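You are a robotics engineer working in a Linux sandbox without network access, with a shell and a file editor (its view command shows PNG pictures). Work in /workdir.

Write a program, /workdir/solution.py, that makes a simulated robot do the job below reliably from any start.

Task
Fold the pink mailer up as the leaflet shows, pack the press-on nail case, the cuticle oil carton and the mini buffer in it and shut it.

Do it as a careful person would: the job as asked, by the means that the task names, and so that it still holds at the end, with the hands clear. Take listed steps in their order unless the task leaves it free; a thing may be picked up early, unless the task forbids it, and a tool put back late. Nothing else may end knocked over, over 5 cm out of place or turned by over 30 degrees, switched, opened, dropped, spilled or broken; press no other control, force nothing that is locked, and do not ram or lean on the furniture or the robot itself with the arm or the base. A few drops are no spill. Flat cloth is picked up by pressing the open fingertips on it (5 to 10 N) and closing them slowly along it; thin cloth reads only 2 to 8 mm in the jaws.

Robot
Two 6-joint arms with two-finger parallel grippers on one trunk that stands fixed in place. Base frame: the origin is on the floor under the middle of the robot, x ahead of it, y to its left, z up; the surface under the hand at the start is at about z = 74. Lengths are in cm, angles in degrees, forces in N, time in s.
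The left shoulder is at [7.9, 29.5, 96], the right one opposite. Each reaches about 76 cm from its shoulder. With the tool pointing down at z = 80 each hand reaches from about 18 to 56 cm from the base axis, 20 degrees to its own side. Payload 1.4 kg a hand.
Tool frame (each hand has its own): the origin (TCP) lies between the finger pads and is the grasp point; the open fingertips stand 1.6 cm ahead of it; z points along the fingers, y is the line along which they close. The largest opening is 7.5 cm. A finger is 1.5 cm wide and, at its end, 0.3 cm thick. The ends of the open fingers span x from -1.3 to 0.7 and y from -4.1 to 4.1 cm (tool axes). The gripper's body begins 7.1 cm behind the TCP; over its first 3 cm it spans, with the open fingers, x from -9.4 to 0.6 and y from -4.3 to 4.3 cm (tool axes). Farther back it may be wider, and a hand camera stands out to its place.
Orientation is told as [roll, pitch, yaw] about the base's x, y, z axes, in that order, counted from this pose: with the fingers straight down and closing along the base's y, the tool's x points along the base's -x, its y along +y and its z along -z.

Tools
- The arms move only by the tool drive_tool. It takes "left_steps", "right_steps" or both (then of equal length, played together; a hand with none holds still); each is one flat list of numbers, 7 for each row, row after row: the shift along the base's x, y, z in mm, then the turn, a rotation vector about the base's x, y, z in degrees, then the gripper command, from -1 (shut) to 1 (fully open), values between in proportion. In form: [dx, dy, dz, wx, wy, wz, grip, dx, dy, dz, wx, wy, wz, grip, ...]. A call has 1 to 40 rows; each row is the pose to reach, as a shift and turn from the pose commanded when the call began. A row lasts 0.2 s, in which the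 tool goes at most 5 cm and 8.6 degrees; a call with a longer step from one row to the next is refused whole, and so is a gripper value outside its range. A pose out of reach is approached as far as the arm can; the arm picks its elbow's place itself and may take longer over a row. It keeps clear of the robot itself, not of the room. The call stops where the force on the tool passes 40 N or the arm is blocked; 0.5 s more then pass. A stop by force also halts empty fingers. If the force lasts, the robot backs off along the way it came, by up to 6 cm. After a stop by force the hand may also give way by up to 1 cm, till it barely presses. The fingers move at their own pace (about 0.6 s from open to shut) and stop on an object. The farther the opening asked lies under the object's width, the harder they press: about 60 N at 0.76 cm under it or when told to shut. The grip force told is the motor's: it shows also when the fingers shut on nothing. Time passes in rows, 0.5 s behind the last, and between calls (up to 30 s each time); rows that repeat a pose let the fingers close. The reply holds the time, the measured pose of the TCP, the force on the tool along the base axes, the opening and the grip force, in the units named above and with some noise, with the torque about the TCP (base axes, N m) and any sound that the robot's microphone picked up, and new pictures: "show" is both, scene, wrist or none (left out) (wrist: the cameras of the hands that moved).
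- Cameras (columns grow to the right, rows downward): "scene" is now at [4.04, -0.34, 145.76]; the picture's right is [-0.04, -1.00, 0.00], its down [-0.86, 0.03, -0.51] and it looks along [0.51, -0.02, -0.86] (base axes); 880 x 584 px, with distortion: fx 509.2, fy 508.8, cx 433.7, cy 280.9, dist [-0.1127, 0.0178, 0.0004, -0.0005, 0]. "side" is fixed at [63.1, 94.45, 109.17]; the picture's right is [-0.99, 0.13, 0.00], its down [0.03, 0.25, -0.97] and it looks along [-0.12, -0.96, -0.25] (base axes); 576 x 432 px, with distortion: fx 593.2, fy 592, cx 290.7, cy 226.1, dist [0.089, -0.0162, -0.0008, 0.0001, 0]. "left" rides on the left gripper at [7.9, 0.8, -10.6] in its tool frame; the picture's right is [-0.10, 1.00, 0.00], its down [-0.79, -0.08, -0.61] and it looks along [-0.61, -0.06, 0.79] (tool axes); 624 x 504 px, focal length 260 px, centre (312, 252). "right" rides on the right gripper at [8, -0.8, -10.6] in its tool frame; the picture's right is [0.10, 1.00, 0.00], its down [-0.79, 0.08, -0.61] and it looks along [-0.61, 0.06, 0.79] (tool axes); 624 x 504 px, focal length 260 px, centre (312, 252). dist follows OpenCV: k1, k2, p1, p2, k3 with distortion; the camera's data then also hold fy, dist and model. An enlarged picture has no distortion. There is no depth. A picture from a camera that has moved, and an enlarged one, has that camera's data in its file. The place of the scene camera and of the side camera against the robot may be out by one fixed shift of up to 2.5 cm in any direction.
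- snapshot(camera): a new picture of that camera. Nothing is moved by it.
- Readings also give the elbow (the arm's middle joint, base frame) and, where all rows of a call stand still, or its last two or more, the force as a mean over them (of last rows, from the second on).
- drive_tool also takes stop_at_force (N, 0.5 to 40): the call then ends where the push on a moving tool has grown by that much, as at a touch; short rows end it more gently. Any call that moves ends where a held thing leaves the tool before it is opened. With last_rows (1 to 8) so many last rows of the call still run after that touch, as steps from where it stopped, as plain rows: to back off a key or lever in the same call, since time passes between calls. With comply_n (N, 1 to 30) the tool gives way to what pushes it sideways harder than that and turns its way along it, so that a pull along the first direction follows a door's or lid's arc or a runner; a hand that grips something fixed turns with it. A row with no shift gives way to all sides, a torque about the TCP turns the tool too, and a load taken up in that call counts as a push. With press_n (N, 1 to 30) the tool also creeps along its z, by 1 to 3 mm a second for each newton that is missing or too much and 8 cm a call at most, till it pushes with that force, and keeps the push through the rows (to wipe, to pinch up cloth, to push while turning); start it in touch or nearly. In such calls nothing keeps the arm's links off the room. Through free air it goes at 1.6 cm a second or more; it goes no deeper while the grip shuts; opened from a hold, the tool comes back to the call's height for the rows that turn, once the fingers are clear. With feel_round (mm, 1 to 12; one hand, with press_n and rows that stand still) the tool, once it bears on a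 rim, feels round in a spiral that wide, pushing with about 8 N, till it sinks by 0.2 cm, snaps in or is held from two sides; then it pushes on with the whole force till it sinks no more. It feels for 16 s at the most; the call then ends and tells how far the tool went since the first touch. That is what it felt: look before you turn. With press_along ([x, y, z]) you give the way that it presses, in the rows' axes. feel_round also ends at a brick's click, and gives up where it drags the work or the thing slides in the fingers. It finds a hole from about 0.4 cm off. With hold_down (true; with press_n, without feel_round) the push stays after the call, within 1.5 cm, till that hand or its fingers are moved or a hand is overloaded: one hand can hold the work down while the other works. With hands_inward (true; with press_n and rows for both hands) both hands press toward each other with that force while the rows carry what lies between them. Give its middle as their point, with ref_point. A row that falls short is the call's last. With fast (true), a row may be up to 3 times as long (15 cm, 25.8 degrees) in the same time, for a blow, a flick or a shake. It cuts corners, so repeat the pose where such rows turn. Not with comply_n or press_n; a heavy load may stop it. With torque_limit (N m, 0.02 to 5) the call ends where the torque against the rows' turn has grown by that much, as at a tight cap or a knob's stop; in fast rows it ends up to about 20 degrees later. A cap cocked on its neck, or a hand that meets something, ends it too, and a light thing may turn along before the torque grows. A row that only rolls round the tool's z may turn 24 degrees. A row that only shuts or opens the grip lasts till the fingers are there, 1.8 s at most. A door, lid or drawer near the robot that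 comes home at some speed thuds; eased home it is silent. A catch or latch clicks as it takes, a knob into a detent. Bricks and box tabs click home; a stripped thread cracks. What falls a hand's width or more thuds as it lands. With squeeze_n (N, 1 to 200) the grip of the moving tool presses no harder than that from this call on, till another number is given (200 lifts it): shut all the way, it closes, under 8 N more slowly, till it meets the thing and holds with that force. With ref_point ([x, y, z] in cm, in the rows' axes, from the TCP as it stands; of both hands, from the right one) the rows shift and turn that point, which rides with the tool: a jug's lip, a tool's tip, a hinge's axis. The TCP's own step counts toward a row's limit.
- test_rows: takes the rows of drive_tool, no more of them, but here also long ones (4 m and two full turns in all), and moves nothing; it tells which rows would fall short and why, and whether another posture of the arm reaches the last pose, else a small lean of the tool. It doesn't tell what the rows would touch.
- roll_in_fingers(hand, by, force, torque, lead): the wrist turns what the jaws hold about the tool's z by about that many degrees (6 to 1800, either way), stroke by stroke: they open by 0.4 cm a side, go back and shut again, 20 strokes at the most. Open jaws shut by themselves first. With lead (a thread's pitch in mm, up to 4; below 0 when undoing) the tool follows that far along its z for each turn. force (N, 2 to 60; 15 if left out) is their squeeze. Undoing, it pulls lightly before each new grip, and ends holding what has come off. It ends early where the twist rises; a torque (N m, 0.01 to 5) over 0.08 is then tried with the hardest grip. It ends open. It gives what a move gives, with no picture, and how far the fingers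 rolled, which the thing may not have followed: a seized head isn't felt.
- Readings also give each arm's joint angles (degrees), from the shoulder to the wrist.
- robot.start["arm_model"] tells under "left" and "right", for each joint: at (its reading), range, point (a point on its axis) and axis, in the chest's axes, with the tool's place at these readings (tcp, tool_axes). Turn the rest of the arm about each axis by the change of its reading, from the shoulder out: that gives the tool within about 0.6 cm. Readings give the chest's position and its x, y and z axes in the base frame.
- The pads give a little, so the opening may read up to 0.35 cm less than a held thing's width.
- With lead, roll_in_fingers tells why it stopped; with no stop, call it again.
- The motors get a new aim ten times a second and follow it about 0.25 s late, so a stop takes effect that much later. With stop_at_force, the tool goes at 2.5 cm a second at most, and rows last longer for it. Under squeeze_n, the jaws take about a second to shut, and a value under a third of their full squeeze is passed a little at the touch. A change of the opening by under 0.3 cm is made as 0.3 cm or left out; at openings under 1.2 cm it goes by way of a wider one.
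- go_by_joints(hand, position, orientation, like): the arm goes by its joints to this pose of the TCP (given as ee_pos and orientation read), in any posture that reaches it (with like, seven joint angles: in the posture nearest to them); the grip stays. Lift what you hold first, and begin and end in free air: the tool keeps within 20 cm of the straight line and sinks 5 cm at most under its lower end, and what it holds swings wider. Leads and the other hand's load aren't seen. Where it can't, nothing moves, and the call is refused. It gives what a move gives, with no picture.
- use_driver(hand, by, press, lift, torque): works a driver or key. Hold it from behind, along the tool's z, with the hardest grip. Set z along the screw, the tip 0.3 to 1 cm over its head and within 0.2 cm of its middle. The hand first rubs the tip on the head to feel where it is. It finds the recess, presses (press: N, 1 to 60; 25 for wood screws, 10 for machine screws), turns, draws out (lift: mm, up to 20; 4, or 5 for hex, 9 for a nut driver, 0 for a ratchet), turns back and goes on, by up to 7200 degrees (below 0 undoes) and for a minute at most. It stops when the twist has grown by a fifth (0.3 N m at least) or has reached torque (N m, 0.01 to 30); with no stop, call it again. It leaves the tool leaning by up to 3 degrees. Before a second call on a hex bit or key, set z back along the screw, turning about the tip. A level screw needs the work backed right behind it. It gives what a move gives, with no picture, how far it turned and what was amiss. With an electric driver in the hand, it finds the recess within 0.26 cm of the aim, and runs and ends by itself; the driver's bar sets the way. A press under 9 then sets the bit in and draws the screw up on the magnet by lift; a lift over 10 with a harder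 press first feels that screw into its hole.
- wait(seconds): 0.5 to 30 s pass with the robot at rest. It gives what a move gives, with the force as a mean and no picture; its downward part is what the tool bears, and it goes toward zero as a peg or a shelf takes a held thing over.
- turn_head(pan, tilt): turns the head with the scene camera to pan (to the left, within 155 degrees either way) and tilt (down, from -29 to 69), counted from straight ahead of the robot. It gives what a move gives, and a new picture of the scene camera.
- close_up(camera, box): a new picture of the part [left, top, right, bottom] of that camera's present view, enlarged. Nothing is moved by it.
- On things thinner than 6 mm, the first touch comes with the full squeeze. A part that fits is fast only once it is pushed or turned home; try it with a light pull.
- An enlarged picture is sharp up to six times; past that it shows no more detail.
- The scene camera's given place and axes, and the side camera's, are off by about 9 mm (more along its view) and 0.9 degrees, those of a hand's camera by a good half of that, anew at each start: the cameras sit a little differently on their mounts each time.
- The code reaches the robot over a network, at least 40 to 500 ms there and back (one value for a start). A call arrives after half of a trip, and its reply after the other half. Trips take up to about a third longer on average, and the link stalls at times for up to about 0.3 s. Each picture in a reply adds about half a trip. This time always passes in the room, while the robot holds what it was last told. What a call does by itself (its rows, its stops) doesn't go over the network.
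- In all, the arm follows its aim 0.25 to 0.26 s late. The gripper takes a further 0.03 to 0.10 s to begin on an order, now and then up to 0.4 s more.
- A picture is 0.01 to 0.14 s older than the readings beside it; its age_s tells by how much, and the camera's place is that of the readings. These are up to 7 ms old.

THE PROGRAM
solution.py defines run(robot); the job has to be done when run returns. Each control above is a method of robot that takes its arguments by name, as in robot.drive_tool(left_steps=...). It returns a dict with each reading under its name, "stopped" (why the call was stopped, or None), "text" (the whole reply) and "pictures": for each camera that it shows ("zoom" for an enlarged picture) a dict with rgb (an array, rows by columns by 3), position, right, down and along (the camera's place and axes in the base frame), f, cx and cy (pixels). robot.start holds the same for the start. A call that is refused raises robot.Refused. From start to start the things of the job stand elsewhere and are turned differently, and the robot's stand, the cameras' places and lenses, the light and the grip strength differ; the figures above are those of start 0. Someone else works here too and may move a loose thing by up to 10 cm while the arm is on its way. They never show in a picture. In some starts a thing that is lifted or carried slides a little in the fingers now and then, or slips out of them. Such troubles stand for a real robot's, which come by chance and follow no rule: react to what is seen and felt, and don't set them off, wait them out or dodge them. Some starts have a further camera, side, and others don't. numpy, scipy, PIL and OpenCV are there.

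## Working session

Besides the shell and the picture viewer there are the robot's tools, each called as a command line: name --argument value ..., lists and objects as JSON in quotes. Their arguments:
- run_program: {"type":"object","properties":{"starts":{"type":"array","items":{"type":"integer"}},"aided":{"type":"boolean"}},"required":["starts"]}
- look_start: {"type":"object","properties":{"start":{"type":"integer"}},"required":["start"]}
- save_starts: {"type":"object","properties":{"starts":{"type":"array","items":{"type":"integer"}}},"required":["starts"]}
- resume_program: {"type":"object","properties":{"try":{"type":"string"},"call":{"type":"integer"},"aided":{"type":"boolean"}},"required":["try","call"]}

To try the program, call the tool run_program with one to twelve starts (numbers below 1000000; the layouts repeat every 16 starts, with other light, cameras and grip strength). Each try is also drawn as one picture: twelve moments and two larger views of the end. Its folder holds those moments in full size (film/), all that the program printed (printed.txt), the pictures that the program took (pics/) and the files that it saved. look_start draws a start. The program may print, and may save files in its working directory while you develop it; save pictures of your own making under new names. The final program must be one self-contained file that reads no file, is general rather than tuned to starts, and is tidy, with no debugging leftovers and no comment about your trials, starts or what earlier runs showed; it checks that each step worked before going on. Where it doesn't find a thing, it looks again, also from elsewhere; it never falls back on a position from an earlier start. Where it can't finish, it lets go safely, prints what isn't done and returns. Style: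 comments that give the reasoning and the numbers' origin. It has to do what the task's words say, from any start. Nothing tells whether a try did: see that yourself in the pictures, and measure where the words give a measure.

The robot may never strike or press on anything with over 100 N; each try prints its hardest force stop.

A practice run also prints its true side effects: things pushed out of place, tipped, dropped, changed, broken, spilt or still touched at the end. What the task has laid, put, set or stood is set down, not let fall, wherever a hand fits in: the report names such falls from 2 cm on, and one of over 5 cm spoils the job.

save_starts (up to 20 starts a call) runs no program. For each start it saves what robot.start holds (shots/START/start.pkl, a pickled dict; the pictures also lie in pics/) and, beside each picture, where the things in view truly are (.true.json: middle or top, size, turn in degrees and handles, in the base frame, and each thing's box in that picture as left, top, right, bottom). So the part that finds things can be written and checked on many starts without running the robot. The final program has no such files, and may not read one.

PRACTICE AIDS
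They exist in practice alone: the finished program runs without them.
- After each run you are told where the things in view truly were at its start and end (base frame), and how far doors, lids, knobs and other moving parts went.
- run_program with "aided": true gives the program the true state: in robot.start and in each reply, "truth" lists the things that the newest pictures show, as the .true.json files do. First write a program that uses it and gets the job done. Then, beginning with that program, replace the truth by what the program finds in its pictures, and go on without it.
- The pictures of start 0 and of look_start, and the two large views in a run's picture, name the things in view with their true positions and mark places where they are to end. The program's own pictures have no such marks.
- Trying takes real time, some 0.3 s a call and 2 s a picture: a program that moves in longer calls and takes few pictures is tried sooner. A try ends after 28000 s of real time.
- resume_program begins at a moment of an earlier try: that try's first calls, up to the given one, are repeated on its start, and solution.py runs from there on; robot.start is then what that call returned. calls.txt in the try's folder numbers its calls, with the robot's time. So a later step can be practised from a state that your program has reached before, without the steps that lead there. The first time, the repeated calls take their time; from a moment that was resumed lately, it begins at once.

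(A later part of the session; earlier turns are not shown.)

```bash
cd /workdir/src; cat l_job.py z_debug.py
```

```text
# ---------------------------------------------------------------- the job

# The arms are short and their wrists turn little, so each stage has its own best place and turn for the base (x, y, yaw).
FOR_WING = {'R': (36, -12, -135), 'L': (32, -11, -88)}
FOR_WALLS, FOR_SIDES, FOR_PACKING, FOR_LID = (38, -12, -135), (41, -11, -84), (37, -9, -90), (37, -7, -158)
UPRIGHT_WING, TURNED_EAR = 78, 74
TRIES = 7
EARS = ('fearR', 'bearR', 'fearL', 'bearL')
HOLDS = {'fearR': [AT_FRONT], 'bearR': [AT_EAR['L']], 'fearL': [AT_FRONT], 'bearL': [AT_EAR['R']], 'L': [AT_EAR['R']], 'R': [AT_SIDE['L']]}


def wing_sweeps(name, rest):
    """A finger that fits under a low wing may lack the reach to fold it right over. Then it first raises it for a better one."""
    return [sweep_over(name, 168, 10.6, rest)] + [sweep_over(name, 85, 10.6, rest, 1.3)] * (rest < 35)


def wing_works(mailer, side):
    name, holds = 'wing' + side, [ON_LID[side]]
    rest = mailer.angle[name]
    return ([({}, [flip_up(name, 12)], holds)] * (rest < 7)
            + [({name: angle}, wing_sweeps(name, angle), holds) for angle in {max(rest, 14), max(rest, 40)}])


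def side_works(side):
    ears = dict.fromkeys(EARS, 90)
    return [(ears, [roll_over(side)], HOLDS[side]), ({**ears, **dict.fromkeys(wall_creases(side), 90)}, [press_top(side, 14)], [])]


def side_doubts(side):
    return {'outer' + side: 24, 'inner' + side: 24, 'back': 10, 'front': 4}


FRONT_WORKS = [({'back': 78, 'lid': -55}, ways, holds) for ways, holds in (([sweep_over('front', FRONT_BEND, 19, 0)], [BY_FRONT]), ([rock_back()], []))]


class Job(Packer):
    """The steps of the leaflet. The wings are bent first, because they are the only handles that the flat blank has."""

    def __init__(self, robot):
        super().__init__(robot)
        self.clicks, self.presses = dict.fromkeys(SIGN, 0), dict.fromkeys(SIGN, 0)
        self.flips = dict.fromkeys(SIGN, 0)

    def raise_wing(self):
        """The blank is hard to turn before it has a handle, so the wing that has more room as it lies comes first."""
        def task(side):
            return (*FOR_WING[side][:2], FOR_WING[side][2] if handles(self.mailer) else self.mailer.yaw), wing_works(self.mailer, side)

        def merit(side):
            return best_stand(self.space, self.mailer, *task(side))[0] + 0.1 * (side == 'L') + self.mailer.angle['wing' + side]
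        sides = [side for side in SIGN if self.mailer.angle['wing' + side] <= UPRIGHT_WING]
        side = sides[0] if len(sides) == 1 else max(sides, key=merit)
        name = 'wing' + side
        self.stand(*task(side))
        for _ in range(2):
            if self.mailer.angle[name] < 7:
                self.flips[side] += 1
                self.flip(name, [ON_LID[side]], (9, 11, 13, 15)[self.flips[side] % 4])
        if self.mailer.angle[name] >= 7:
            self.sweep(wing_sweeps(name, self.mailer.angle[name]), name, [ON_LID[side]])

    def raise_back(self):
        self.stand(FOR_WALLS, [({}, Z_FOLDS, [BY_BACK])] + FRONT_WORKS)
        self.back_wall()
        self.survey(back=15, lid=15)

    def raise_front(self):
        self.stand(FOR_WALLS, FRONT_WORKS)
        self.sweep([sweep_over('front', FRONT_BEND, 19, self.mailer.angle['front'])], 'front', [BY_FRONT])

    def turn_ear(self, name):
        """The place is chosen for the ears that are still to come too, which saves sliding."""
        later = [ear for ear in EARS if self.mailer.angle[ear] <= TURNED_EAR]
        self.stand(FOR_SIDES, [(dict.fromkeys(later[:k], 90), [swing_in(ear)], HOLDS[ear]) for k, ear in enumerate(later)] + side_works('L')[:1])
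        self.swing(name, HOLDS[name])

    def close_side(self, side):
        clicks = self.rig.clicks
        try:
            if self.mailer.stands(side):
                self.presses[side] += 1
                self.press_tabs(side, 9 + 5 * self.presses[side])
            else:
                self.stand(FOR_SIDES, side_works(side), 0.9)
                # Once the walls are locked, an ear that stands out over the flap can't give way to it.
                for ear in EARS[:2] if side == 'R' and self.mailer.angle['outerR'] < 20 else ():
                    if self.mailer.angle[ear] < 82:
                        self.swing(ear, HOLDS[side])
                self.side_wall(side, HOLDS[side])
        finally:
            self.clicks[side] += self.rig.clicks - clicks
        self.survey(**side_doubts(side))

    def fold_tuck(self):
        self.stand(FOR_LID, [({}, [BEND_TUCK], [AT_FRONT])] * (self.mailer.angle['tuck'] < 45) + [({'tuck': 55}, [hem('tuck')], [AT_FRONT])])
        if self.mailer.angle['tuck'] < 45:
            self.bend_tuck()
        if self.mailer.angle['tuck'] >= 45:
            self.hem('tuck')

    def close_lid(self):
        if self.mailer.angle['tuck'] < 76:
            self.fold_tuck()
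        self.stand(FOR_LID, [({}, [tuck_in()], [])])
        self.shut()
        self.mailer = self.mailer.but(lid=90, tuck=90)
        self.survey(lid=20, tuck=10)

    def stages(self):
        """Lists of steps. A step is a name, whether it is done, the work, and the creases in doubt if that breaks off."""
        def bent(name, least):
            return lambda: self.mailer.angle[name] > least

        def side_wall(side):
            # Each of its two tabs clicks as it goes home.
            return ('roll the side walls in', lambda: self.mailer.stands(side) and max(self.clicks[side], self.presses[side]) > 1,
                    partial(self.close_side, side), side_doubts(side))
        yield [('find the mailer', lambda: self.mailer is not None, self.survey, {})]
        yield [('bend the wings', lambda some=some: some(self.mailer.angle['wing' + side] > UPRIGHT_WING for side in SIGN),
                self.raise_wing, {'wingR': 26, 'wingL': 26}) for some in (any, all)]
        yield [('raise the back wall', bent('back', 52), self.raise_back, {'back': 20, 'lid': 20, 'wingR': 10})]
        yield [('raise the front wall', bent('front', 70), self.raise_front, {'front': 26, 'fearR': 11, 'fearL': 11})]
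        yield [('turn the ears in', bent(ear, TURNED_EAR), partial(self.turn_ear, ear), {'back': 10, ear: 24}) for ear in EARS] + [side_wall('L')]
        yield [side_wall('R')]
        yield [('pack the ' + name, partial(self.is_packed, name), partial(self.pack, name), {}) for name in GOODS]
        yield [('put the tray back', lambda: self.tray_home is None or norm(self.space.things[TRAY].centre - self.tray_home) < 2.5,
                lambda: self.drag_tray(self.tray_home), {})]
        yield [('fold the tuck flap', bent('tuck', 80), self.fold_tuck, {'lid': 12, 'tuck': 25})]
        yield [('shut the lid', bent('lid', 83), self.close_lid, {'lid': 25, 'tuck': 20})]

    def recover(self, creases):
        for _ in range(3):
            try:
                self.back_off()
                self.space.things = {name: thing for name, thing in self.space.things.items() if name == TRAY}
                self.survey(**creases)
                return
            except Failed as trouble:
                print(f'While getting clear: {trouble}.')

    def attempt(self, text, work, creases):
        """After any trouble, get clear and look at everything again."""
        try:
            work()
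        except Failed as trouble:
            print(f'Trying to {text}: {trouble}.')
            self.recover(creases)

    def finish(self, stage):
        """Work at the first step that is not done, for a later look may show that an earlier one has failed."""
        tries = [0] * len(stage)
        while True:
            k = next((k for k, (_, done, *_) in enumerate(stage) if not done()), None)
            if k is None or tries[k] == TRIES:
                return [] if k is None else stage[k:]
            tries[k] += 1
            self.attempt(stage[k][0], *stage[k][2:])

    def do(self):
        stages = list(self.stages())
        for k, stage in enumerate(stages):
            left = self.finish(stage)
            if left:
                self.recover({})
                print('Not done: ' + ', '.join(dict.fromkeys(text for text, *_ in sum(stages[k + 1:], left))) + '.')
                return
        print('The mailer is folded, packed and shut.')


def run(robot):
    Job(robot).do()
import pickle, time, zlib, base64, traceback, builtins
np.set_printoptions(precision=1, suppress=True, linewidth=200)
RESUME=None; STOP_AT=None; MAX_TIME=9000; K0=None; WATCH=None
SHORT={'fw':'front','bw':'back','lfe':'fearL','rfe':'fearR','lbe':'bearL','rbe':'bearR','low':'outerL','row':'outerR','lwt':'topL','rwt':'topR','liw':'innerL','riw':'innerR','l':'lid','llw':'wingL','rlw':'wingR','tf':'tuck'}
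LOG=open('log.txt','w',buffering=1)
def print(*a): builtins.print(' '.join(' '.join(map(str,a)).split()).replace('[ ','[').replace('. ',' ').replace('.]',']').replace(' ]',']'),file=LOG)
class Spy:
    def __init__(s,robot):
        s._r=robot; s.n=0; s.T={}; s.start=robot.start; s.Refused=robot.Refused; s.take(robot.start); s.t=0
    def take(s,r):
        for t in r.get('truth',[]): s.T[t['name']]=t
        s.t=r.get('t',0) or s.__dict__.get('t',0)
    def __getattr__(s,k):
        f=getattr(s._r,k)
        def call(**kw):
            s.n+=1; r=f(**kw); s.take(r)
            ex=' / '.join(l for l in r['text'].split('\n') if not l.startswith(('t:','left_','right_','chest','head pan','left joints allow','right joints allow','picture','truth','stops so far')) and l.strip())
            if ex and k=='drive_tool': print(' >>',s.n,ex[:150])
            return r
        return call
def holds_table():
    return {**{k:v for k,v in globals().items() if isinstance(v,Way)},**{k+n:w for k,v in globals().items() if isinstance(v,dict) and k.isupper() for n,w in v.items() if isinstance(w,Way)}}
def enc(o):
    if isinstance(o,Way): return ('#way',[k for k,v in holds_table().items() if v is o][0])
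    if type(o).__name__ in ('Hand','Space','Table','Map','Thing','Mailer','Plan'): return ('#obj',type(o).__name__,enc(o.__dict__))
    if isinstance(o,dict): return {k:enc(v) for k,v in o.items()}
    if isinstance(o,np.ndarray) and o.size>9999: return ('#zero',o.shape) if o.ndim==3 else o.round(1).clip(-30,30)
    return o
def dec(o):
    if isinstance(o,dict): return {k:dec(v) for k,v in o.items()}
    if isinstance(o,tuple) and o and isinstance(o[0],str):
        if o[0]=='#way': return holds_table()[o[1]]
        if o[0]=='#zero': return np.zeros(o[1],np.uint8)
        if o[0]=='#obj': c=globals()[o[1]]; x=c.__new__(c); x.__dict__.update(dec(o[2])); return x.but() if o[1]=='Mailer' else x
    return o
class Quit(Exception): pass
class J(Job):
    def __init__(s,robot):
        st=pickle.loads(zlib.decompress(base64.b64decode(RESUME))) if RESUME and robot.start.get('t',1)>0 else None
        if st: robot.start.update({h+k:v for h in HANDS for k,v in (('_ee_pos',(30,0,90)),('_orientation',(0,0,0)),('_opening',0),('_ft_force',(0,0,0))) if h+k not in robot.start})
        if st: robot.start['pictures']={h:dict(rgb=np.full((99,99,3),128,np.uint8),position=vec(50,0,130),along=-UP,right=vec(0,-1,0),down=vec(-1,0,0),f=50,cx=50,cy=50) for h in HANDS}
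        s.spy=Spy(robot); super().__init__(s.spy); s.marks={}; s.old={}; s.t0=time.time(); s.k=0; s.k0=0
        if st:
            s.spy.n=st['n']; s.spy.T={**st['T'],**s.spy.T}; s.k0=K0 or st['k']; d=dec(st['job'])
            for h in HANDS: s.hands[h].__dict__.update(d['hands'][h].__dict__)
            s.space.__dict__.update(d['space'].__dict__); s.__dict__.update({k:v for k,v in d.items() if k not in ('hands','space')})
            if s.mailer: s.old=dict(s.mailer.angle)
        f0=s.rig.follow
        def follow(name,steps,*a,**kw):
            n=s.spy.n; M=f0(name,steps,*a,**kw); k=[k for k in PANELS if abs(steps[0].mailer.angle[k]-steps[-1].mailer.angle[k])>1]
            if s.spy.T: s.rig.picture(name)
            print(f' {n}-{s.spy.n} follow',*[f'{c} {M.angle[c]:.0f}/{s.true().angle[c]:.0f}' for c in k],s.hands[name].force@M.R,s.changes()); return M
        s.rig.follow=follow; m0=s.rig.move; TR=open('trace.txt','w',buffering=1)
        def move(name,steps,*a,**kw):
            try: m0(name,steps,*a,**kw)
            finally:
                h,M=s.hands[name],s.mailer; ex=''
                if WATCH and WATCH(s,name): s.rig.picture(name); ex=s.changes()
                if M: builtins.print(' '.join(f"{s.spy.n} {name[0]} tip{M.local(h.pose[0]+TIP*h.pose[1][:,2])} lag{(h.aim[0]-h.pose[0])@M.R} {(rotvec(h.aim[1]@h.pose[1].T)@M.R).round()} push{(h.push@M.R).round()} F{(h.force@M.R).round()} o{h.opening} {ex}".split()).replace('[ ','[').replace('. ',' ').replace('.]',']').replace(' ]',']'),file=TR)
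        s.rig.move=move
    def true(s):
        T=s.spy.T
        if not T: return s.mailer
        m=T['pink mailer']
        return Mailer(m['centre'],m['yaw'],**{SHORT[''.join(w[0] for w in n.split()[2:])]:t['now'] for n,t in T.items() if 'now' in t and n.startswith('pink mailer')})
    def changes(s):
        M=s.true(); now={**M.angle,'x':M.centre[0]*3,'y':M.centre[1]*3,'yaw':M.yaw}; d={k:v for k,v in now.items() if abs(v-s.old.get(k,0))>2}; s.old.update(d); t=s.spy.T and s.spy.T['pink mailer']['tilt']
        return '{'+' '.join([f'{k}={v/3:.1f}' if k in 'xy' else f'{k}={v:.0f}' for k,v in d.items()]+[f'TILT {t}']*bool(t))+'}' if d or t else ''
    def errors(s,creases=()):
        T,M=s.true(),s.mailer; e=M.centre-T.centre
        return ' '.join([f'{k}~{M.angle[k]:.0f}/{T.angle[k]:.0f}' for k in PANELS if k in creases or abs(M.angle[k]-T.angle[k])>6]+[f'd{e[:2]}{wrap(M.yaw-T.yaw):.0f}',s.changes()])
    def draw(s,view,M,tag=''):
        im=view.rgb[...,::-1].copy(); im[view.blind>0]=im[view.blind>0]*.7
        i,X,px,N,rim,*_=view.edges(M)
        for p,r in zip(px,rim): cv2.circle(im,tuple(np.int32(p*16)),20,(0,140,0) if r else (200,0,0),-1,cv2.LINE_AA,4)
        for t in s.space.things.values():
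            if (unit(t.corners()-view.camera['position'])@view.camera['along']).min()>.3:
                for p in project(view.camera,t.corners()): cv2.circle(im,tuple(np.int32(p*16)),30,(0,0,255),-1,cv2.LINE_AA,4)
        cv2.imwrite(f'fit{s.spy.n:04d}{tag}.jpg',im)
    def keep(s,view,tag):
        pickle.dump(dict(cam={k:v for k,v in view.given.items() if k!='rgb'},jpg=cv2.imencode('.jpg',view.rgb[...,::-1],[1,97])[1],blind=np.packbits(view.blind>0),pivot=view.pivot,turn=view.turn,shift=view.shift,
            M=enc(s.mailer),T=s.spy.T,wood=s.wood),open(f'view{s.spy.n:04d}{tag}.pkl','wb')); s.views[tag[0]=='h']=view; return view
    views={}
    def hand_view(s,name): return s.keep(super().hand_view(name),name[0])
    def head_view(s,*a,**k): return s.keep(super().head_view(*a,**k),'h')
    def seen(s,f,name,creases):
        h=s.hands[name]; a=h.shift
        try: getattr(super(),f)(name,**creases)
        finally:
            s.draw(s.views[0],s.mailer)
            if f=='measure': s.draw(s.views[1],s.mailer,'h')
            print(f' {s.spy.n} {f} {name[0]} by{norm(h.shift-a):.1f} {h.shift}{rotvec(h.turn).round()}',s.errors(creases))
    def look(s,name,**creases): s.seen('look',name,creases)
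    def measure(s,name,**creases): s.seen('measure',name,creases)
    def take_stock(s,**creases):
        super().take_stock(**creases); s.draw(s.views[1],s.mailer,'h'); print(f' {s.spy.n} stock',s.errors(creases))
    def find_goods(s):
        super().find_goods(); s.draw(s.views[1],s.mailer,'h'); T=s.spy.T
        print(f' {s.spy.n} goods',*[f"{n.split()[-1]}{s.mailer.local(t.centre)}{wrap(t.yaw-s.mailer.yaw,180):.0f}"+(f" e{t.centre+t.size*UP/2-T[n]['centre']}{wrap(t.yaw-T[n]['yaw'],180):.0f}" if n in T else '') for n,t in s.space.things.items()])
    def look_at(s,name,thing,radius):
        h=s.hands[name]; a=h.shift; r=super().look_at(name,thing,radius); print(f' {s.spy.n} look_at {r} by{norm(h.shift-a):.1f} {h.shift}{rotvec(h.turn).round()}'); return r
    def feel(s,name,level,most):
        e=super().feel(name,level,most); print(f' {s.spy.n} feel {e:.2f}'); return e
    def grip(s,plan,name):
        r=super().grip(plan,name); print(f' {s.spy.n} grip {name} {s.hands[plan.hand].opening}'); return r
    def plan(s,ways,holds):
        plan=super().plan(ways,holds); M=s.mailer
        def say(pl):
            R=M.R.T@pl.steps(M)[-1].R; return f'{pl.hand[0]} {pl.way.spot[pl.i]} z{R[:,2]} x{R[:,0]}'
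        print(f'{s.spy.n} PLAN {plan.way.steps.__qualname__.split(".")[0]} {plan.room:.1f}',say(plan),'| '+say(plan.hold) if plan.hold else ''); return plan
    def finish(s,stage):
        s.k+=1
        if s.k<s.k0: return []
        if STOP_AT and STOP_AT in stage[0][0]: s.mark(stage[0][0]); raise Quit
        return super().finish(stage)
    def attempt(s,text,work,creases):
        s.mark(text)
        if time.time()-s.t0>MAX_TIME: raise Quit
        super().attempt(text,work,creases)
    def mark(s,tag):
        job={k:v for k,v in s.__dict__.items() if k not in ('spy','rig','marks','old','t0','k','k0')}
        s.marks[s.spy.n]=base64.b64encode(zlib.compress(pickle.dumps(dict(n=s.spy.n,T=s.spy.T,k=s.k,job=enc(job)))))
        pickle.dump(s.marks,open('state.pkl','wb')); print(f'== {s.spy.n} {tag} ({time.time()-s.t0:.0f}s, t={s.spy.t:.0f})'); s.last=tag
def run(robot):
    j=J(robot)
    try: j.do()
    except Quit: pass
    except Exception: print('CRASH',traceback.format_exc()[-700:])
    builtins.print(open('log.txt').read().splitlines()[-1][-300:])
```

```bash
cd /workdir/src; cat g_plan.py; cat j_fold.py
```

```text
# ---------------------------------------------------------------- planning

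ROOMY = 2.5                                      # more clearance than this is no better
CHEST = vec(-50, -50, 78.5), vec(17.1, 50, 86.4)  # the plate under the arms, and the centimetre round it that the robot guards
PARKED = {name: fk(name, vec(-25, 0, 75, 68, 90, 0)) for name in HANDS}  # high at the sides, out of the head's view
# A hand is steered by its fingertips, so a gap counts for more there than at the wrist. They may touch what they work on.
WORTH = np.r_[np.interp(BALLS[:, 2], (-8, 1.6), (1, 3)), np.ones(9)]
BULK = np.flatnonzero(np.r_[(BALLS[:, 3] > 1) | (BALLS[:, 2] > 1), np.ones(9)])  # the balls that can meet the other arm
AT_WORK = np.r_[np.where(BALLS[:, 2] > -3, 9, 0), np.zeros(9)]
PINCHING = np.where(np.arange(len(WORTH)) < FINGER_BALLS, 9, 0)


def ball_gaps(X, r, Y, s):
    """The least gap between each set of balls X[i] and the balls Y."""
    squares = dot(X, X)[..., None] + dot(Y, Y) - 2 * X @ Y.T
    return (np.sqrt(np.maximum(squares, 0)) - s - r[:, None]).min((-1, -2))


def worry(room):
    """The cost of a clearance. Added up, these costs keep one narrow place from excusing another."""
    return 3 * np.exp(-np.clip(room, -9, 9) / 1.5)


def brace(steps):
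    """A hand that presses the mailer down also pushes against half of the other's level push, or it would be dragged along."""
    return -0.5 * np.reshape([step.push + 0 * step.p for step in steps[2:]], (-1, 3)).mean(0) * (1, 1, 0)


class Space:
    """Where an arm may be: inside its limits, and clear of robot, table, mailer and whatever else stands there."""

    def __init__(self):
        self.table, self.things, self.loads = None, {}, {}
        self.skew = {name: np.eye(3) for name in HANDS}

    def commanded(self, hand, P, R, push):
        """The joint angles that the robot is asked for. It is these that it keeps in range and clear of itself."""
        q = ik(hand, P, self.skew[hand].T @ R)[0]
        return q + give(hand, q, push + 0 * P)

    def bulk(self, hand, P, R, jaws, push):
        X, r, _ = body(hand, *fk(hand, self.commanded(hand, P, R, push)), jaws)
        return np.float32(X[:, BULK]), np.float32(r[BULK])

    def reach(self, hand, P, R, push=ZERO):
        """The room to the joints' limits, 5 degrees to the centimetre."""
        room = (ik(hand, P, self.skew[hand].T @ R)[1] - 3) / 5
        if push.any():
            q = self.commanded(hand, P, R, 1.2 * push)
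            room = np.minimum(room, np.minimum(q - RANGES[:, 0], RANGES[:, 1] - q).min(-1) / 5 + 1.5)
        return room

    def gap(self, X, mailer, way=None):
        """How far points are from the table, the mailer and the low things. Panels that lie flat are part of the table."""
        gaps = {name: mailer.gap(name, X) for name in PANELS if mailer.outline(name)[:, 2].max() > TABLE + 0.7}
        gaps.update({name: thing.gap(X) for name, thing in self.things.items()}, table=X[..., 2] - TABLE)
        return np.min([gap + (way.allowance(name) if way else 0) for name, gap in gaps.items()], 0)

    def room(self, hand, P, R, jaws, mailer, way=None, other=None):
        """The clearance of poses in cm."""
        X, r, _ = body(hand, P, R, jaws)
        near, far = self.gap(X, mailer, way), np.minimum(box_gap(X, *CHEST), self.table.gap(X))
        room = np.minimum(np.minimum((near - r) * WORTH, far - r).min(-1), self.reach(hand, P, R))
        if hand in self.loads:
            room = np.minimum(room, 1.5 * self.gap(P[:, None] + self.loads[hand] @ np.swapaxes(R, -1, -2), mailer).min(-1))
        return room if other is None else np.minimum(room, ball_gaps(X, r, *other) - 1)

    def rate(self, hand, steps, way, other=None):
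        """The least clearance along the steps for each of the choices that they hold."""
        room = np.minimum(np.min([self.reach(hand, step.p, step.R, step.push) for step in steps], 0), ROOMY)
        for step in steps:
            i = np.flatnonzero(room > -0.5)
            room[i] = np.minimum(room[i], self.room(hand, step.p[i], step.R[i], step.jaws, step.mailer, way, other))
            if step.push.any():
                X, r = self.bulk(hand, step.p[i], step.R[i], step.jaws, (1.2 * step.push + 0 * step.p)[i])
                room[i] = np.minimum(room[i], (box_gap(X, *CHEST) - r).min(-1) - 0.3)
        return room

    def route(self, hand, start, goal, jaws, mailer, other):
        """Poses that lead from one pose to another through free air, and their least clearance."""
        def lifted(pose, rise, back):
            p, R = pose
            return [(p + rise * k * (UP * (1 - back) - R[:, 2] * back), R) for k in (.25, .5, .75, 1)]
        lifts = [(0, 0), (4, 0), (4, 1), (9, 0), (9, 1)]
        vias = list(product((0, 6, 13, 22), (0, 0.35, 0.75)))
        parked, best = ik(hand, *PARKED[hand])[0], None
        for first, last, (rise, inward) in sorted(product(lifts, lifts, vias), key=lambda c: c[0][0] + c[1][0] + c[2][0] + 25 * c[2][1]):
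            up, down = lifted(start, *first), lifted(goal, *last)[::-1]
            a, b = ik(hand, *up[-1])[0], ik(hand, *down[0])[0]
            p, R = fk(hand, (a + b) / 2 * (1 - inward) + parked * inward)
            via, k = ik(hand, p + rise * UP, R)[0], np.linspace(0, 1, 2 + int(np.abs(b - a).max() / 7 + rise / 2 + 10 * inward))[:, None]
            poses = up + list(zip(*fk(hand, a + (b - a) * k + 4 * k * (1 - k) * (via - (a + b) / 2)))) + down + [goal]
            P, R = map(np.array, zip(*poses))
            room = self.room(hand, P, R, jaws, mailer, None, other)
            # The ends are as close to things as the work needs; from there the clearance has to grow.
            wanted = np.min([np.full(len(P), 2.0)] + [room[i] + 0.3 * norm(P - P[i]) for i in (0, -1)], 0)
            lack = (wanted - room).max() + max(0.0, min(room[0], 0) - room.min())
            if best is None or lack < best[0] - 0.1:
                best = lack, poses, room.min() - min(room[0], 0)
            if best[0] < 0.25:
                break
        return best[1:]


def turns(out, leans, tilts, twists):
    """Tool axes in the mailer's frame, and a cost: leaning toward out and along the crease, closing along out."""
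    out = vec(*out, 0)
    lean, tilt, twist = vec(list(product(leans, tilts, twists))).T
    along = np.cross(UP, out)
    R = spin(np.outer(lean, along)) @ spin(np.outer(tilt, out)) @ spin(np.outer(twist, UP)) @ axes(-UP, along)
    return R, np.abs(lean - leans[0]) / 80 + np.abs(tilt) / 80 + np.abs(wrap(twist, 180)) / 200


def leaning(leans, headings=8, rolls=12):
    """Tool axes that lean by these angles in every direction and are rolled every way, and their leans."""
    lean, heading, roll = vec([c for c in product(leans, np.arange(headings) * 360 / headings, np.arange(rolls) * 360 / rolls)
                               if c[0] or not c[1]]).T
    return spin(arm_plane(heading)[0] * lean[:, None]) @ spin(np.outer(roll, UP)) @ axes(-UP, vec(1, 0, 0)), lean


class Way:
    """A piece of work and the ways to do it. steps(mailer, turn, spot) gives its poses, for one choice or for many."""

    def __init__(self, steps, turned, spots, touching=(), pinched=None, cost=0.0):
        self.steps, self.touching, self.pinched = steps, touching, pinched
        self.turn, self.cost = np.repeat(turned[0], len(spots), 0), np.add.outer(turned[1], cost + np.zeros(len(spots))).ravel()
        self.spot = np.tile(vec(spots), (len(turned[0]), 1))

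    def allowance(self, name):
        return PINCHING if name == self.pinched else AT_WORK * (name in self.touching)


class Plan:
    """One way, the hand that takes it, and the other hand's hold."""

    def __init__(self, way, i, hand, hold, room, score):
        self.way, self.i, self.hand, self.hold, self.room, self.score = way, i, hand, hold, room, score

    def steps(self, mailer):
        return list(self.way.steps(mailer, self.way.turn[self.i], self.way.spot[self.i]))


def alone(space, mailer, way, hand, other, like=None):
    """The best way for one hand beside the balls of the other arm, with the tool turned much like a given one."""
    steps = list(way.steps(mailer, way.turn, way.spot))
    room = space.rate(hand, steps, way, other)
    score = -worry(room) - way.cost - (0 if like is None else norm(rotvec(steps[0].R @ like.T)) / 60)
    i = np.argmax(np.where(room > 0, score, room - 99))
    return Plan(way, i, hand, None, room[i], score[i])


def hold_options(space, mailer, holds, hand, states, held):
    """The holds that have room in all these states of the mailer, cheapest first: cost, room, way, number, pose, jaws and push."""
    options = []
    for hold in holds:
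        first, second, *_, last = hold.steps(mailer, hold.turn, hold.spot)
        room = space.rate(hand, [first, second] + [last._replace(mailer=state) for state in states], hold)
        cost = hold.cost + worry(room) - 0.8 * (np.arange(len(room)) == held.i if held and held.way is hold and held.hand == hand else 0)
        options += [(cost[j], room[j], hold, j, last.p[j], last.R[j], last.jaws, last.push) for j in np.flatnonzero(room > -0.5)]
    return sorted(options, key=lambda option: option[0])[:400]


def choose(space, mailer, ways, holds, held=None):
    """The best pair of a way to work and a hold for the other hand. held is a hold that a hand has already."""
    best = None

    def beats(cost):
        return -cost > (best.score + 0.03 if best else -99)
    for way, hand in product(ways, HANDS):
        steps = list(way.steps(mailer, way.turn, way.spot))
        room = space.rate(hand, steps, way)
        cost = way.cost + worry(room)
        order = [i for i in np.argsort(cost) if room[i] > -0.5 and beats(cost[i])]
        # The cheapest choices are much alike, and may all be in the holder's way.
        order = order[:15] + order[15:215:1 + len(order[15:215]) // 45]
        if order and not holds:
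            best = Plan(way, order[0], hand, None, room[order[0]], -cost[order[0]])
        options = order and hold_options(space, mailer, holds, OTHER[hand], [steps[k].mailer for k in (0, len(steps) // 2, -1)], held)
        if not options:
            continue
        costs, rooms, kinds, numbers, P, R, jaws, pushes = map(np.array, zip(*options))
        # The arms have to stay apart both as they are and as they are commanded.
        holder = [space.bulk(OTHER[hand], P, R, jaws, led * (pushes + brace(steps) * (pushes[:, 2:] < -15))) for led in (0, 1)]
        for i in order:
            j = np.flatnonzero(beats(costs + cost[i] + worry(4)))
            if len(j):
                *poses, push = map(np.array, zip(*[(step.p[i], step.R[i], step.jaws, (step.push + 0 * step.p)[i]) for step in steps]))
                gaps = np.min([ball_gaps(Y[j], r, space.bulk(hand, *poses, led * push)[0].reshape(-1, 3), np.tile(r, len(steps))) - 1.2 - 0.8 * led
                               for led, (Y, r) in enumerate(holder)], 0)
                total = cost[i] + costs[j] + worry(np.minimum(gaps - 1, 4))
                k = np.argmin(total)
                if beats(total[k]):
                    hold = Plan(kinds[j[k]], numbers[j[k]], OTHER[hand], None, rooms[j[k]], 0)
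                    best = Plan(way, i, hand, hold, min(room[i], hold.room, gaps[k]), -total[k])
    return best


# ---------------------------------------------------------------- folding

class Folder(Bench):
    """Bending the creases. Each method ends by measuring what it has bent."""

    def bent(self, state, *names):
        """Expect the creases to spring back from the angles that they have in a state."""
        rests = {name: np.sign(state.angle[name]) * springs_back_to(abs(state.angle[name])) for name in names}
        self.mailer = self.mailer.but(**{name: max(rest, self.mailer.angle[name], key=abs) for name, rest in rests.items()})

    def flip(self, name, holds, force):
        plan = self.prepare([flip_up(name, force)], holds)
        rig, hand, out = self.rig, plan.hand, self.mailer.crease(name)[1]
        self.look(hand)
        rig.move(hand, plan.steps(self.mailer)[1:2])
        self.look(hand)
        steps = plan.steps(self.mailer)
        rig.settle(hand, steps[1], tries=1)
        rig.go(OTHER[hand], push=-20 * UP + brace(steps))
        with suppress(OutOfReach):
            rig.move(hand, steps[2:], stride=0.35)
        rig.move(hand, [Step(steps[-1].p + 4 * out), Step(steps[0].p + out + 2 * UP)])
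        rig.go(OTHER[hand], push=-20 * UP)
        self.bent(steps[-2].mailer, name)
        self.measure(hand, **{name: 10})

    def beside_edge(self, plan):
        """Stand a finger on the table, or at the height of a raised edge, just outside that edge."""
        steps = plan.steps(self.mailer)
        self.rig.move(plan.hand, [steps[0], Step(steps[1].p + 0.8 * UP)])
        self.rig.move(plan.hand, steps[1:2], stride=0.35)
        if steps[1].push.any():
            self.feel(plan.hand, TABLE, 0.6)
            self.rig.move(plan.hand, [Step(steps[1].p + 0.1 * UP)])
        return steps

    def slip_under(self, hand, steps):
        """A leaning finger that is pushed along the table digs in, so it goes a little above it."""
        self.rig.move(hand, [Step(steps[1].p + 0.7 * UP), Step(steps[2].p + 0.7 * UP), steps[2]], stride=0.7)
        self.rig.settle(hand, steps[2])

    def get_under(self, ways, holds):
        """One hand rocks the mailer back, the other puts a finger under a flat panel, and the first holds the base."""
        rig, plan = self.rig, self.plan(ways, holds)
        hand, other, start = plan.hand, plan.hold.hand, plan.steps(self.mailer)[2]
        rock = alone(self.space, self.mailer, rock_back(), other, body(hand, start.p, start.R, WIDE)[:2], plan.hold.steps(self.mailer)[0].R)
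        self.let_go()
        self.park(hand)
        self.approach(rock)
        self.look(other, back=5, lid=8)
        self.approach(plan)
        self.look(hand)
        steps, rocking = self.beside_edge(plan), rock.steps(self.mailer)
        rig.move(other, rocking[:1])
        rig.move(other, rocking[1:], stride=0.5)
        rig.settle(other, rocking[-1])
        self.slip_under(hand, steps)
        rig.move(other, rocking[1::-1], stride=0.7)
        self.hold(plan.hold, look=False)
        return plan, steps

    def sweep(self, ways, name, holds):
        if self.mailer.angle[name] > 5:
            plan = self.prepare(ways, holds)
            self.look(plan.hand, **{name: 5})
            steps = self.beside_edge(plan)
        else:
            plan, steps = self.get_under(ways, holds)
        rig, hand = self.rig, plan.hand
        rig.go(OTHER[hand], push=-17 * UP + brace(steps))
        rig.move(hand, steps[2:3], stride=0.35, rest=2)
        reached = rig.follow(hand, steps[2:], finger=self.mailer.crease(name)[1])
        self.bent(reached, name)
        # Back the way it came, until the panel has stopped following.
        back = [Step(step.p, step.R) for step in steps[-2:1:-1] if self.mailer.angle[name] - 30 < step.mailer.angle[name] <= reached.angle[name]]
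        rig.move(hand, back)
        rig.go(hand, self.hands[hand].aim[0] + 3 * self.mailer.across(name)[0] + 2 * UP)
        rig.go(OTHER[hand], push=-17 * UP)
        # Near its end the front wall presses its ears backward against the side flaps.
        ears = dict.fromkeys(sorted(carried_by(name) - {name}), 11)
        self.mailer = self.mailer.but(**dict.fromkeys(ears, -15))
        self.measure(hand, **{name: 26}, **ears)

    def back_wall(self):
        plan = self.prepare(Z_FOLDS, [BY_BACK])
        rig, hand = self.rig, plan.hand
        self.look(hand, wingR=6)
        steps = self.grip(plan, 'wingR')
        rig.go(OTHER[hand], push=-21 * UP + brace(steps))
        reached = rig.follow(hand, steps, pace=1.6, most=6)
        self.bent(reached, 'back', 'lid')
        (Q, t), (held, at) = self.mailer.frame('wingR'), steps[-1].mailer.frame('wingR')
        p, R = t + Q @ held.T @ (steps[-1].p - at), Q @ held.T @ steps[-1].R
        back = [step._replace(push=ZERO) for step in steps[::-1] if self.mailer.angle['back'] < step.mailer.angle['back'] < reached.angle['back']]
        rig.move(hand, back + [Step(p, R)], stride=1.5)
        rig.go(hand, jaws=3.5)
        rig.go(hand, p - 6 * R[:, 2])
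        rig.go(OTHER[hand], push=-17 * UP)

    def swing(self, name, holds):
        plan = self.prepare([swing_in(name)], holds)
        rig, hand, wall = self.rig, plan.hand, PANELS[name][0]
        self.look(hand, **{name: 6, wall: 6})
        steps = plan.steps(self.mailer)
        rig.move(hand, steps[:2], stride=1.5)
        reached = rig.follow(hand, steps[1:], pace=1.8, most=2.5)
        self.bent(reached, name)
        back = [Step(step.p, step.R) for step in steps[-2:0:-1] if self.mailer.angle[name] - 35 < step.mailer.angle[name] <= reached.angle[name]]
        rig.move(hand, back, stride=1.5)
        p, R = self.hands[hand].aim
        rig.go(hand, p - 6 * R[:, 2], stride=1.5)
        self.measure(hand, **{name: 24})

    def tilt_for(self, plan, side):
        """The holding hand tilts the mailer by 8 degrees, so that the other can put its finger under the side flap."""
        (p, R), Q, pivot = self.hands[plan.hold.hand].aim, rot(-SIGN[side] * self.mailer.v, 8), self.mailer.at(-SIGN[side] * 9.82, 0)
        self.rig.go(plan.hold.hand, pivot + Q @ (p - pivot), Q @ R, push=-5 * UP, stride=1)
        self.slip_under(plan.hand, plan.steps(self.mailer))
        self.rig.go(plan.hold.hand, p, R, push=-10 * UP, stride=0.7)

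    def side_wall(self, side, holds):
        plan = self.prepare([roll_over(side)], holds)
        rig, hand, (outer, _, inner) = self.rig, self.hands[plan.hand], wall_creases(side)
        ears, inward, by_ear = ('fear' + side, 'bear' + side), -SIGN[side] * self.mailer.u, plan.hold.way in AT_EAR.values()
        # An ear that is left outside could not be put right once the tabs are in.
        self.measure(hand.name, **dict.fromkeys(ears, 20))
        if min(self.mailer.angle[ear] for ear in ears) < 60:
            raise Failed('an ear is not turned in')
        steps = plan.steps(self.mailer)
        rig.move(hand.name, steps[:2], stride=1.2)
        if self.mailer.angle[outer] < 10:
            self.tilt_for(plan, side)
        half = max(len(steps) - 5, 2)
        if half > 2:
            if by_ear and self.mailer.angle[ears[1]] < 95:
                # The flap would jam under an ear that stands out over it, unless that ear's end is lifted.
                self.lean_back(77)
            self.mailer = self.mailer.but(**{name: angle for name, angle in rig.follow(hand.name, steps[2:half + 1], 2, finger=inward).angle.items()
                                             if name in wall_creases(side)})
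            if by_ear:
                self.lean_back(89)
            # The wrist has turned far, and its error with it.
            self.measure(hand.name, **{outer: 24, inner: 24})
            if self.mailer.angle[outer] < 60:
                raise Failed('the outer wall did not rise')
        rig.follow(hand.name, steps[half:-1], 2, 3, inward)
        rig.move(hand.name, steps[-1:], stride=0.4)
        rig.settle(hand.name, steps[-1])
        rig.go(hand.name, jaws=0, rest=3)
        if hand.opening > 2 * CARD:
            self.mailer = self.mailer.but(**dict.fromkeys(wall_creases(side), 90))
        # Under the full squeeze the inner wall can't slide down into its slots.
        rig.go(hand.name, *hand.pose, squeeze_n=10, rest=2)
        rig.go(hand.name, push=-14 * UP, stride=1)
        p, R = hand.pose
        rig.go(hand.name, p, R, stride=1)
        rig.go(hand.name, jaws=2.8, squeeze_n=200, rest=2)
        rig.go(hand.name, p - 7 * R[:, 2])

    def press_tabs(self, side, force):
        plan = self.prepare([press_top(side, force)], [])
        self.look(plan.hand)
        steps = plan.steps(self.mailer)
        self.rig.move(plan.hand, steps[1:2])
        self.rig.settle(plan.hand, steps[1], within=0.12)
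        self.touch_down(plan.hand, Step(), steps[2]._replace(p=self.hands[plan.hand].aim[0] - UP))
        self.rig.move(plan.hand, steps[1::-1])

    def bend_tuck(self):
        plan = self.prepare([BEND_TUCK], [AT_FRONT])
        rig, hand = self.rig, plan.hand
        self.look(hand, lid=8, tuck=8)
        steps = self.grip(plan, 'tuck')
        self.mailer = self.mailer.but(tuck=max(55, self.mailer.angle['tuck']))
        for step in steps[1:]:
            rig.move(hand, [step], stride=1.2)
        rig.go(hand, jaws=4.5, rest=2)
        rig.go(hand, steps[-1].p - 6 * steps[-1].R[:, 2])
        self.measure(hand, lid=8, tuck=15)

    def hem(self, name):
        plan = self.prepare([hem(name)], [AT_FRONT])
        rig, hand = self.rig, plan.hand
        self.look(hand, **{'lid': 6, name: 6})
        steps = plan.steps(self.mailer)
        rig.move(hand, steps[:2])
        rig.settle(hand, steps[1])
        rig.follow(hand, steps[1:-3], pace=1.5, most=3)
        rig.go(hand, jaws=0, rest=3)
        self.bent(steps[-3].mailer, name)
        # The flap springs up between the fingers and would wedge in jaws that are not wide open.
        rig.move(hand, steps[-2:-1], stride=0.8, rest=2)
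        rig.move(hand, steps[-1:])
        self.measure(hand, **{'lid': 8, name: 12})

    def shut(self):
        plan = self.prepare([tuck_in()], [])
        rig, hand = self.rig, self.hands[plan.hand]
        self.look(hand.name, lid=8, tuck=8)
        steps = plan.steps(self.mailer)
        rig.move(hand.name, steps[:2], stride=1)
        rig.settle(hand.name, steps[1])
        rig.move(hand.name, steps[2:7], stride=0.8)
        rest, self.mailer = self.mailer, steps[6].mailer
        self.look(hand.name, lid=8, tuck=10)
        tuck, slope = self.mailer.angle['tuck'], np.degrees(np.arccos(abs(hand.pose[1][:, 1] @ self.mailer.across('lid')[0])))
        spot = (hand.opening - CARD) * sin(vec(slope, tuck - slope)) / sin(tuck)
        self.mailer = rest.but(lid=42)
        for step in list(plan.way.steps(self.mailer, plan.way.turn[plan.i], spot))[7:]:
            rig.move(hand.name, [step], stride=0.8)
        # The flap only catches behind the front wall under a firm push.
        for force in (15, 26):
            rig.go(hand.name, push=-force * UP, stride=0.8)
        p, R = hand.pose
        rig.move(hand.name, [Step(p, R), Step(p + 11 * UP)], stride=0.7)
```

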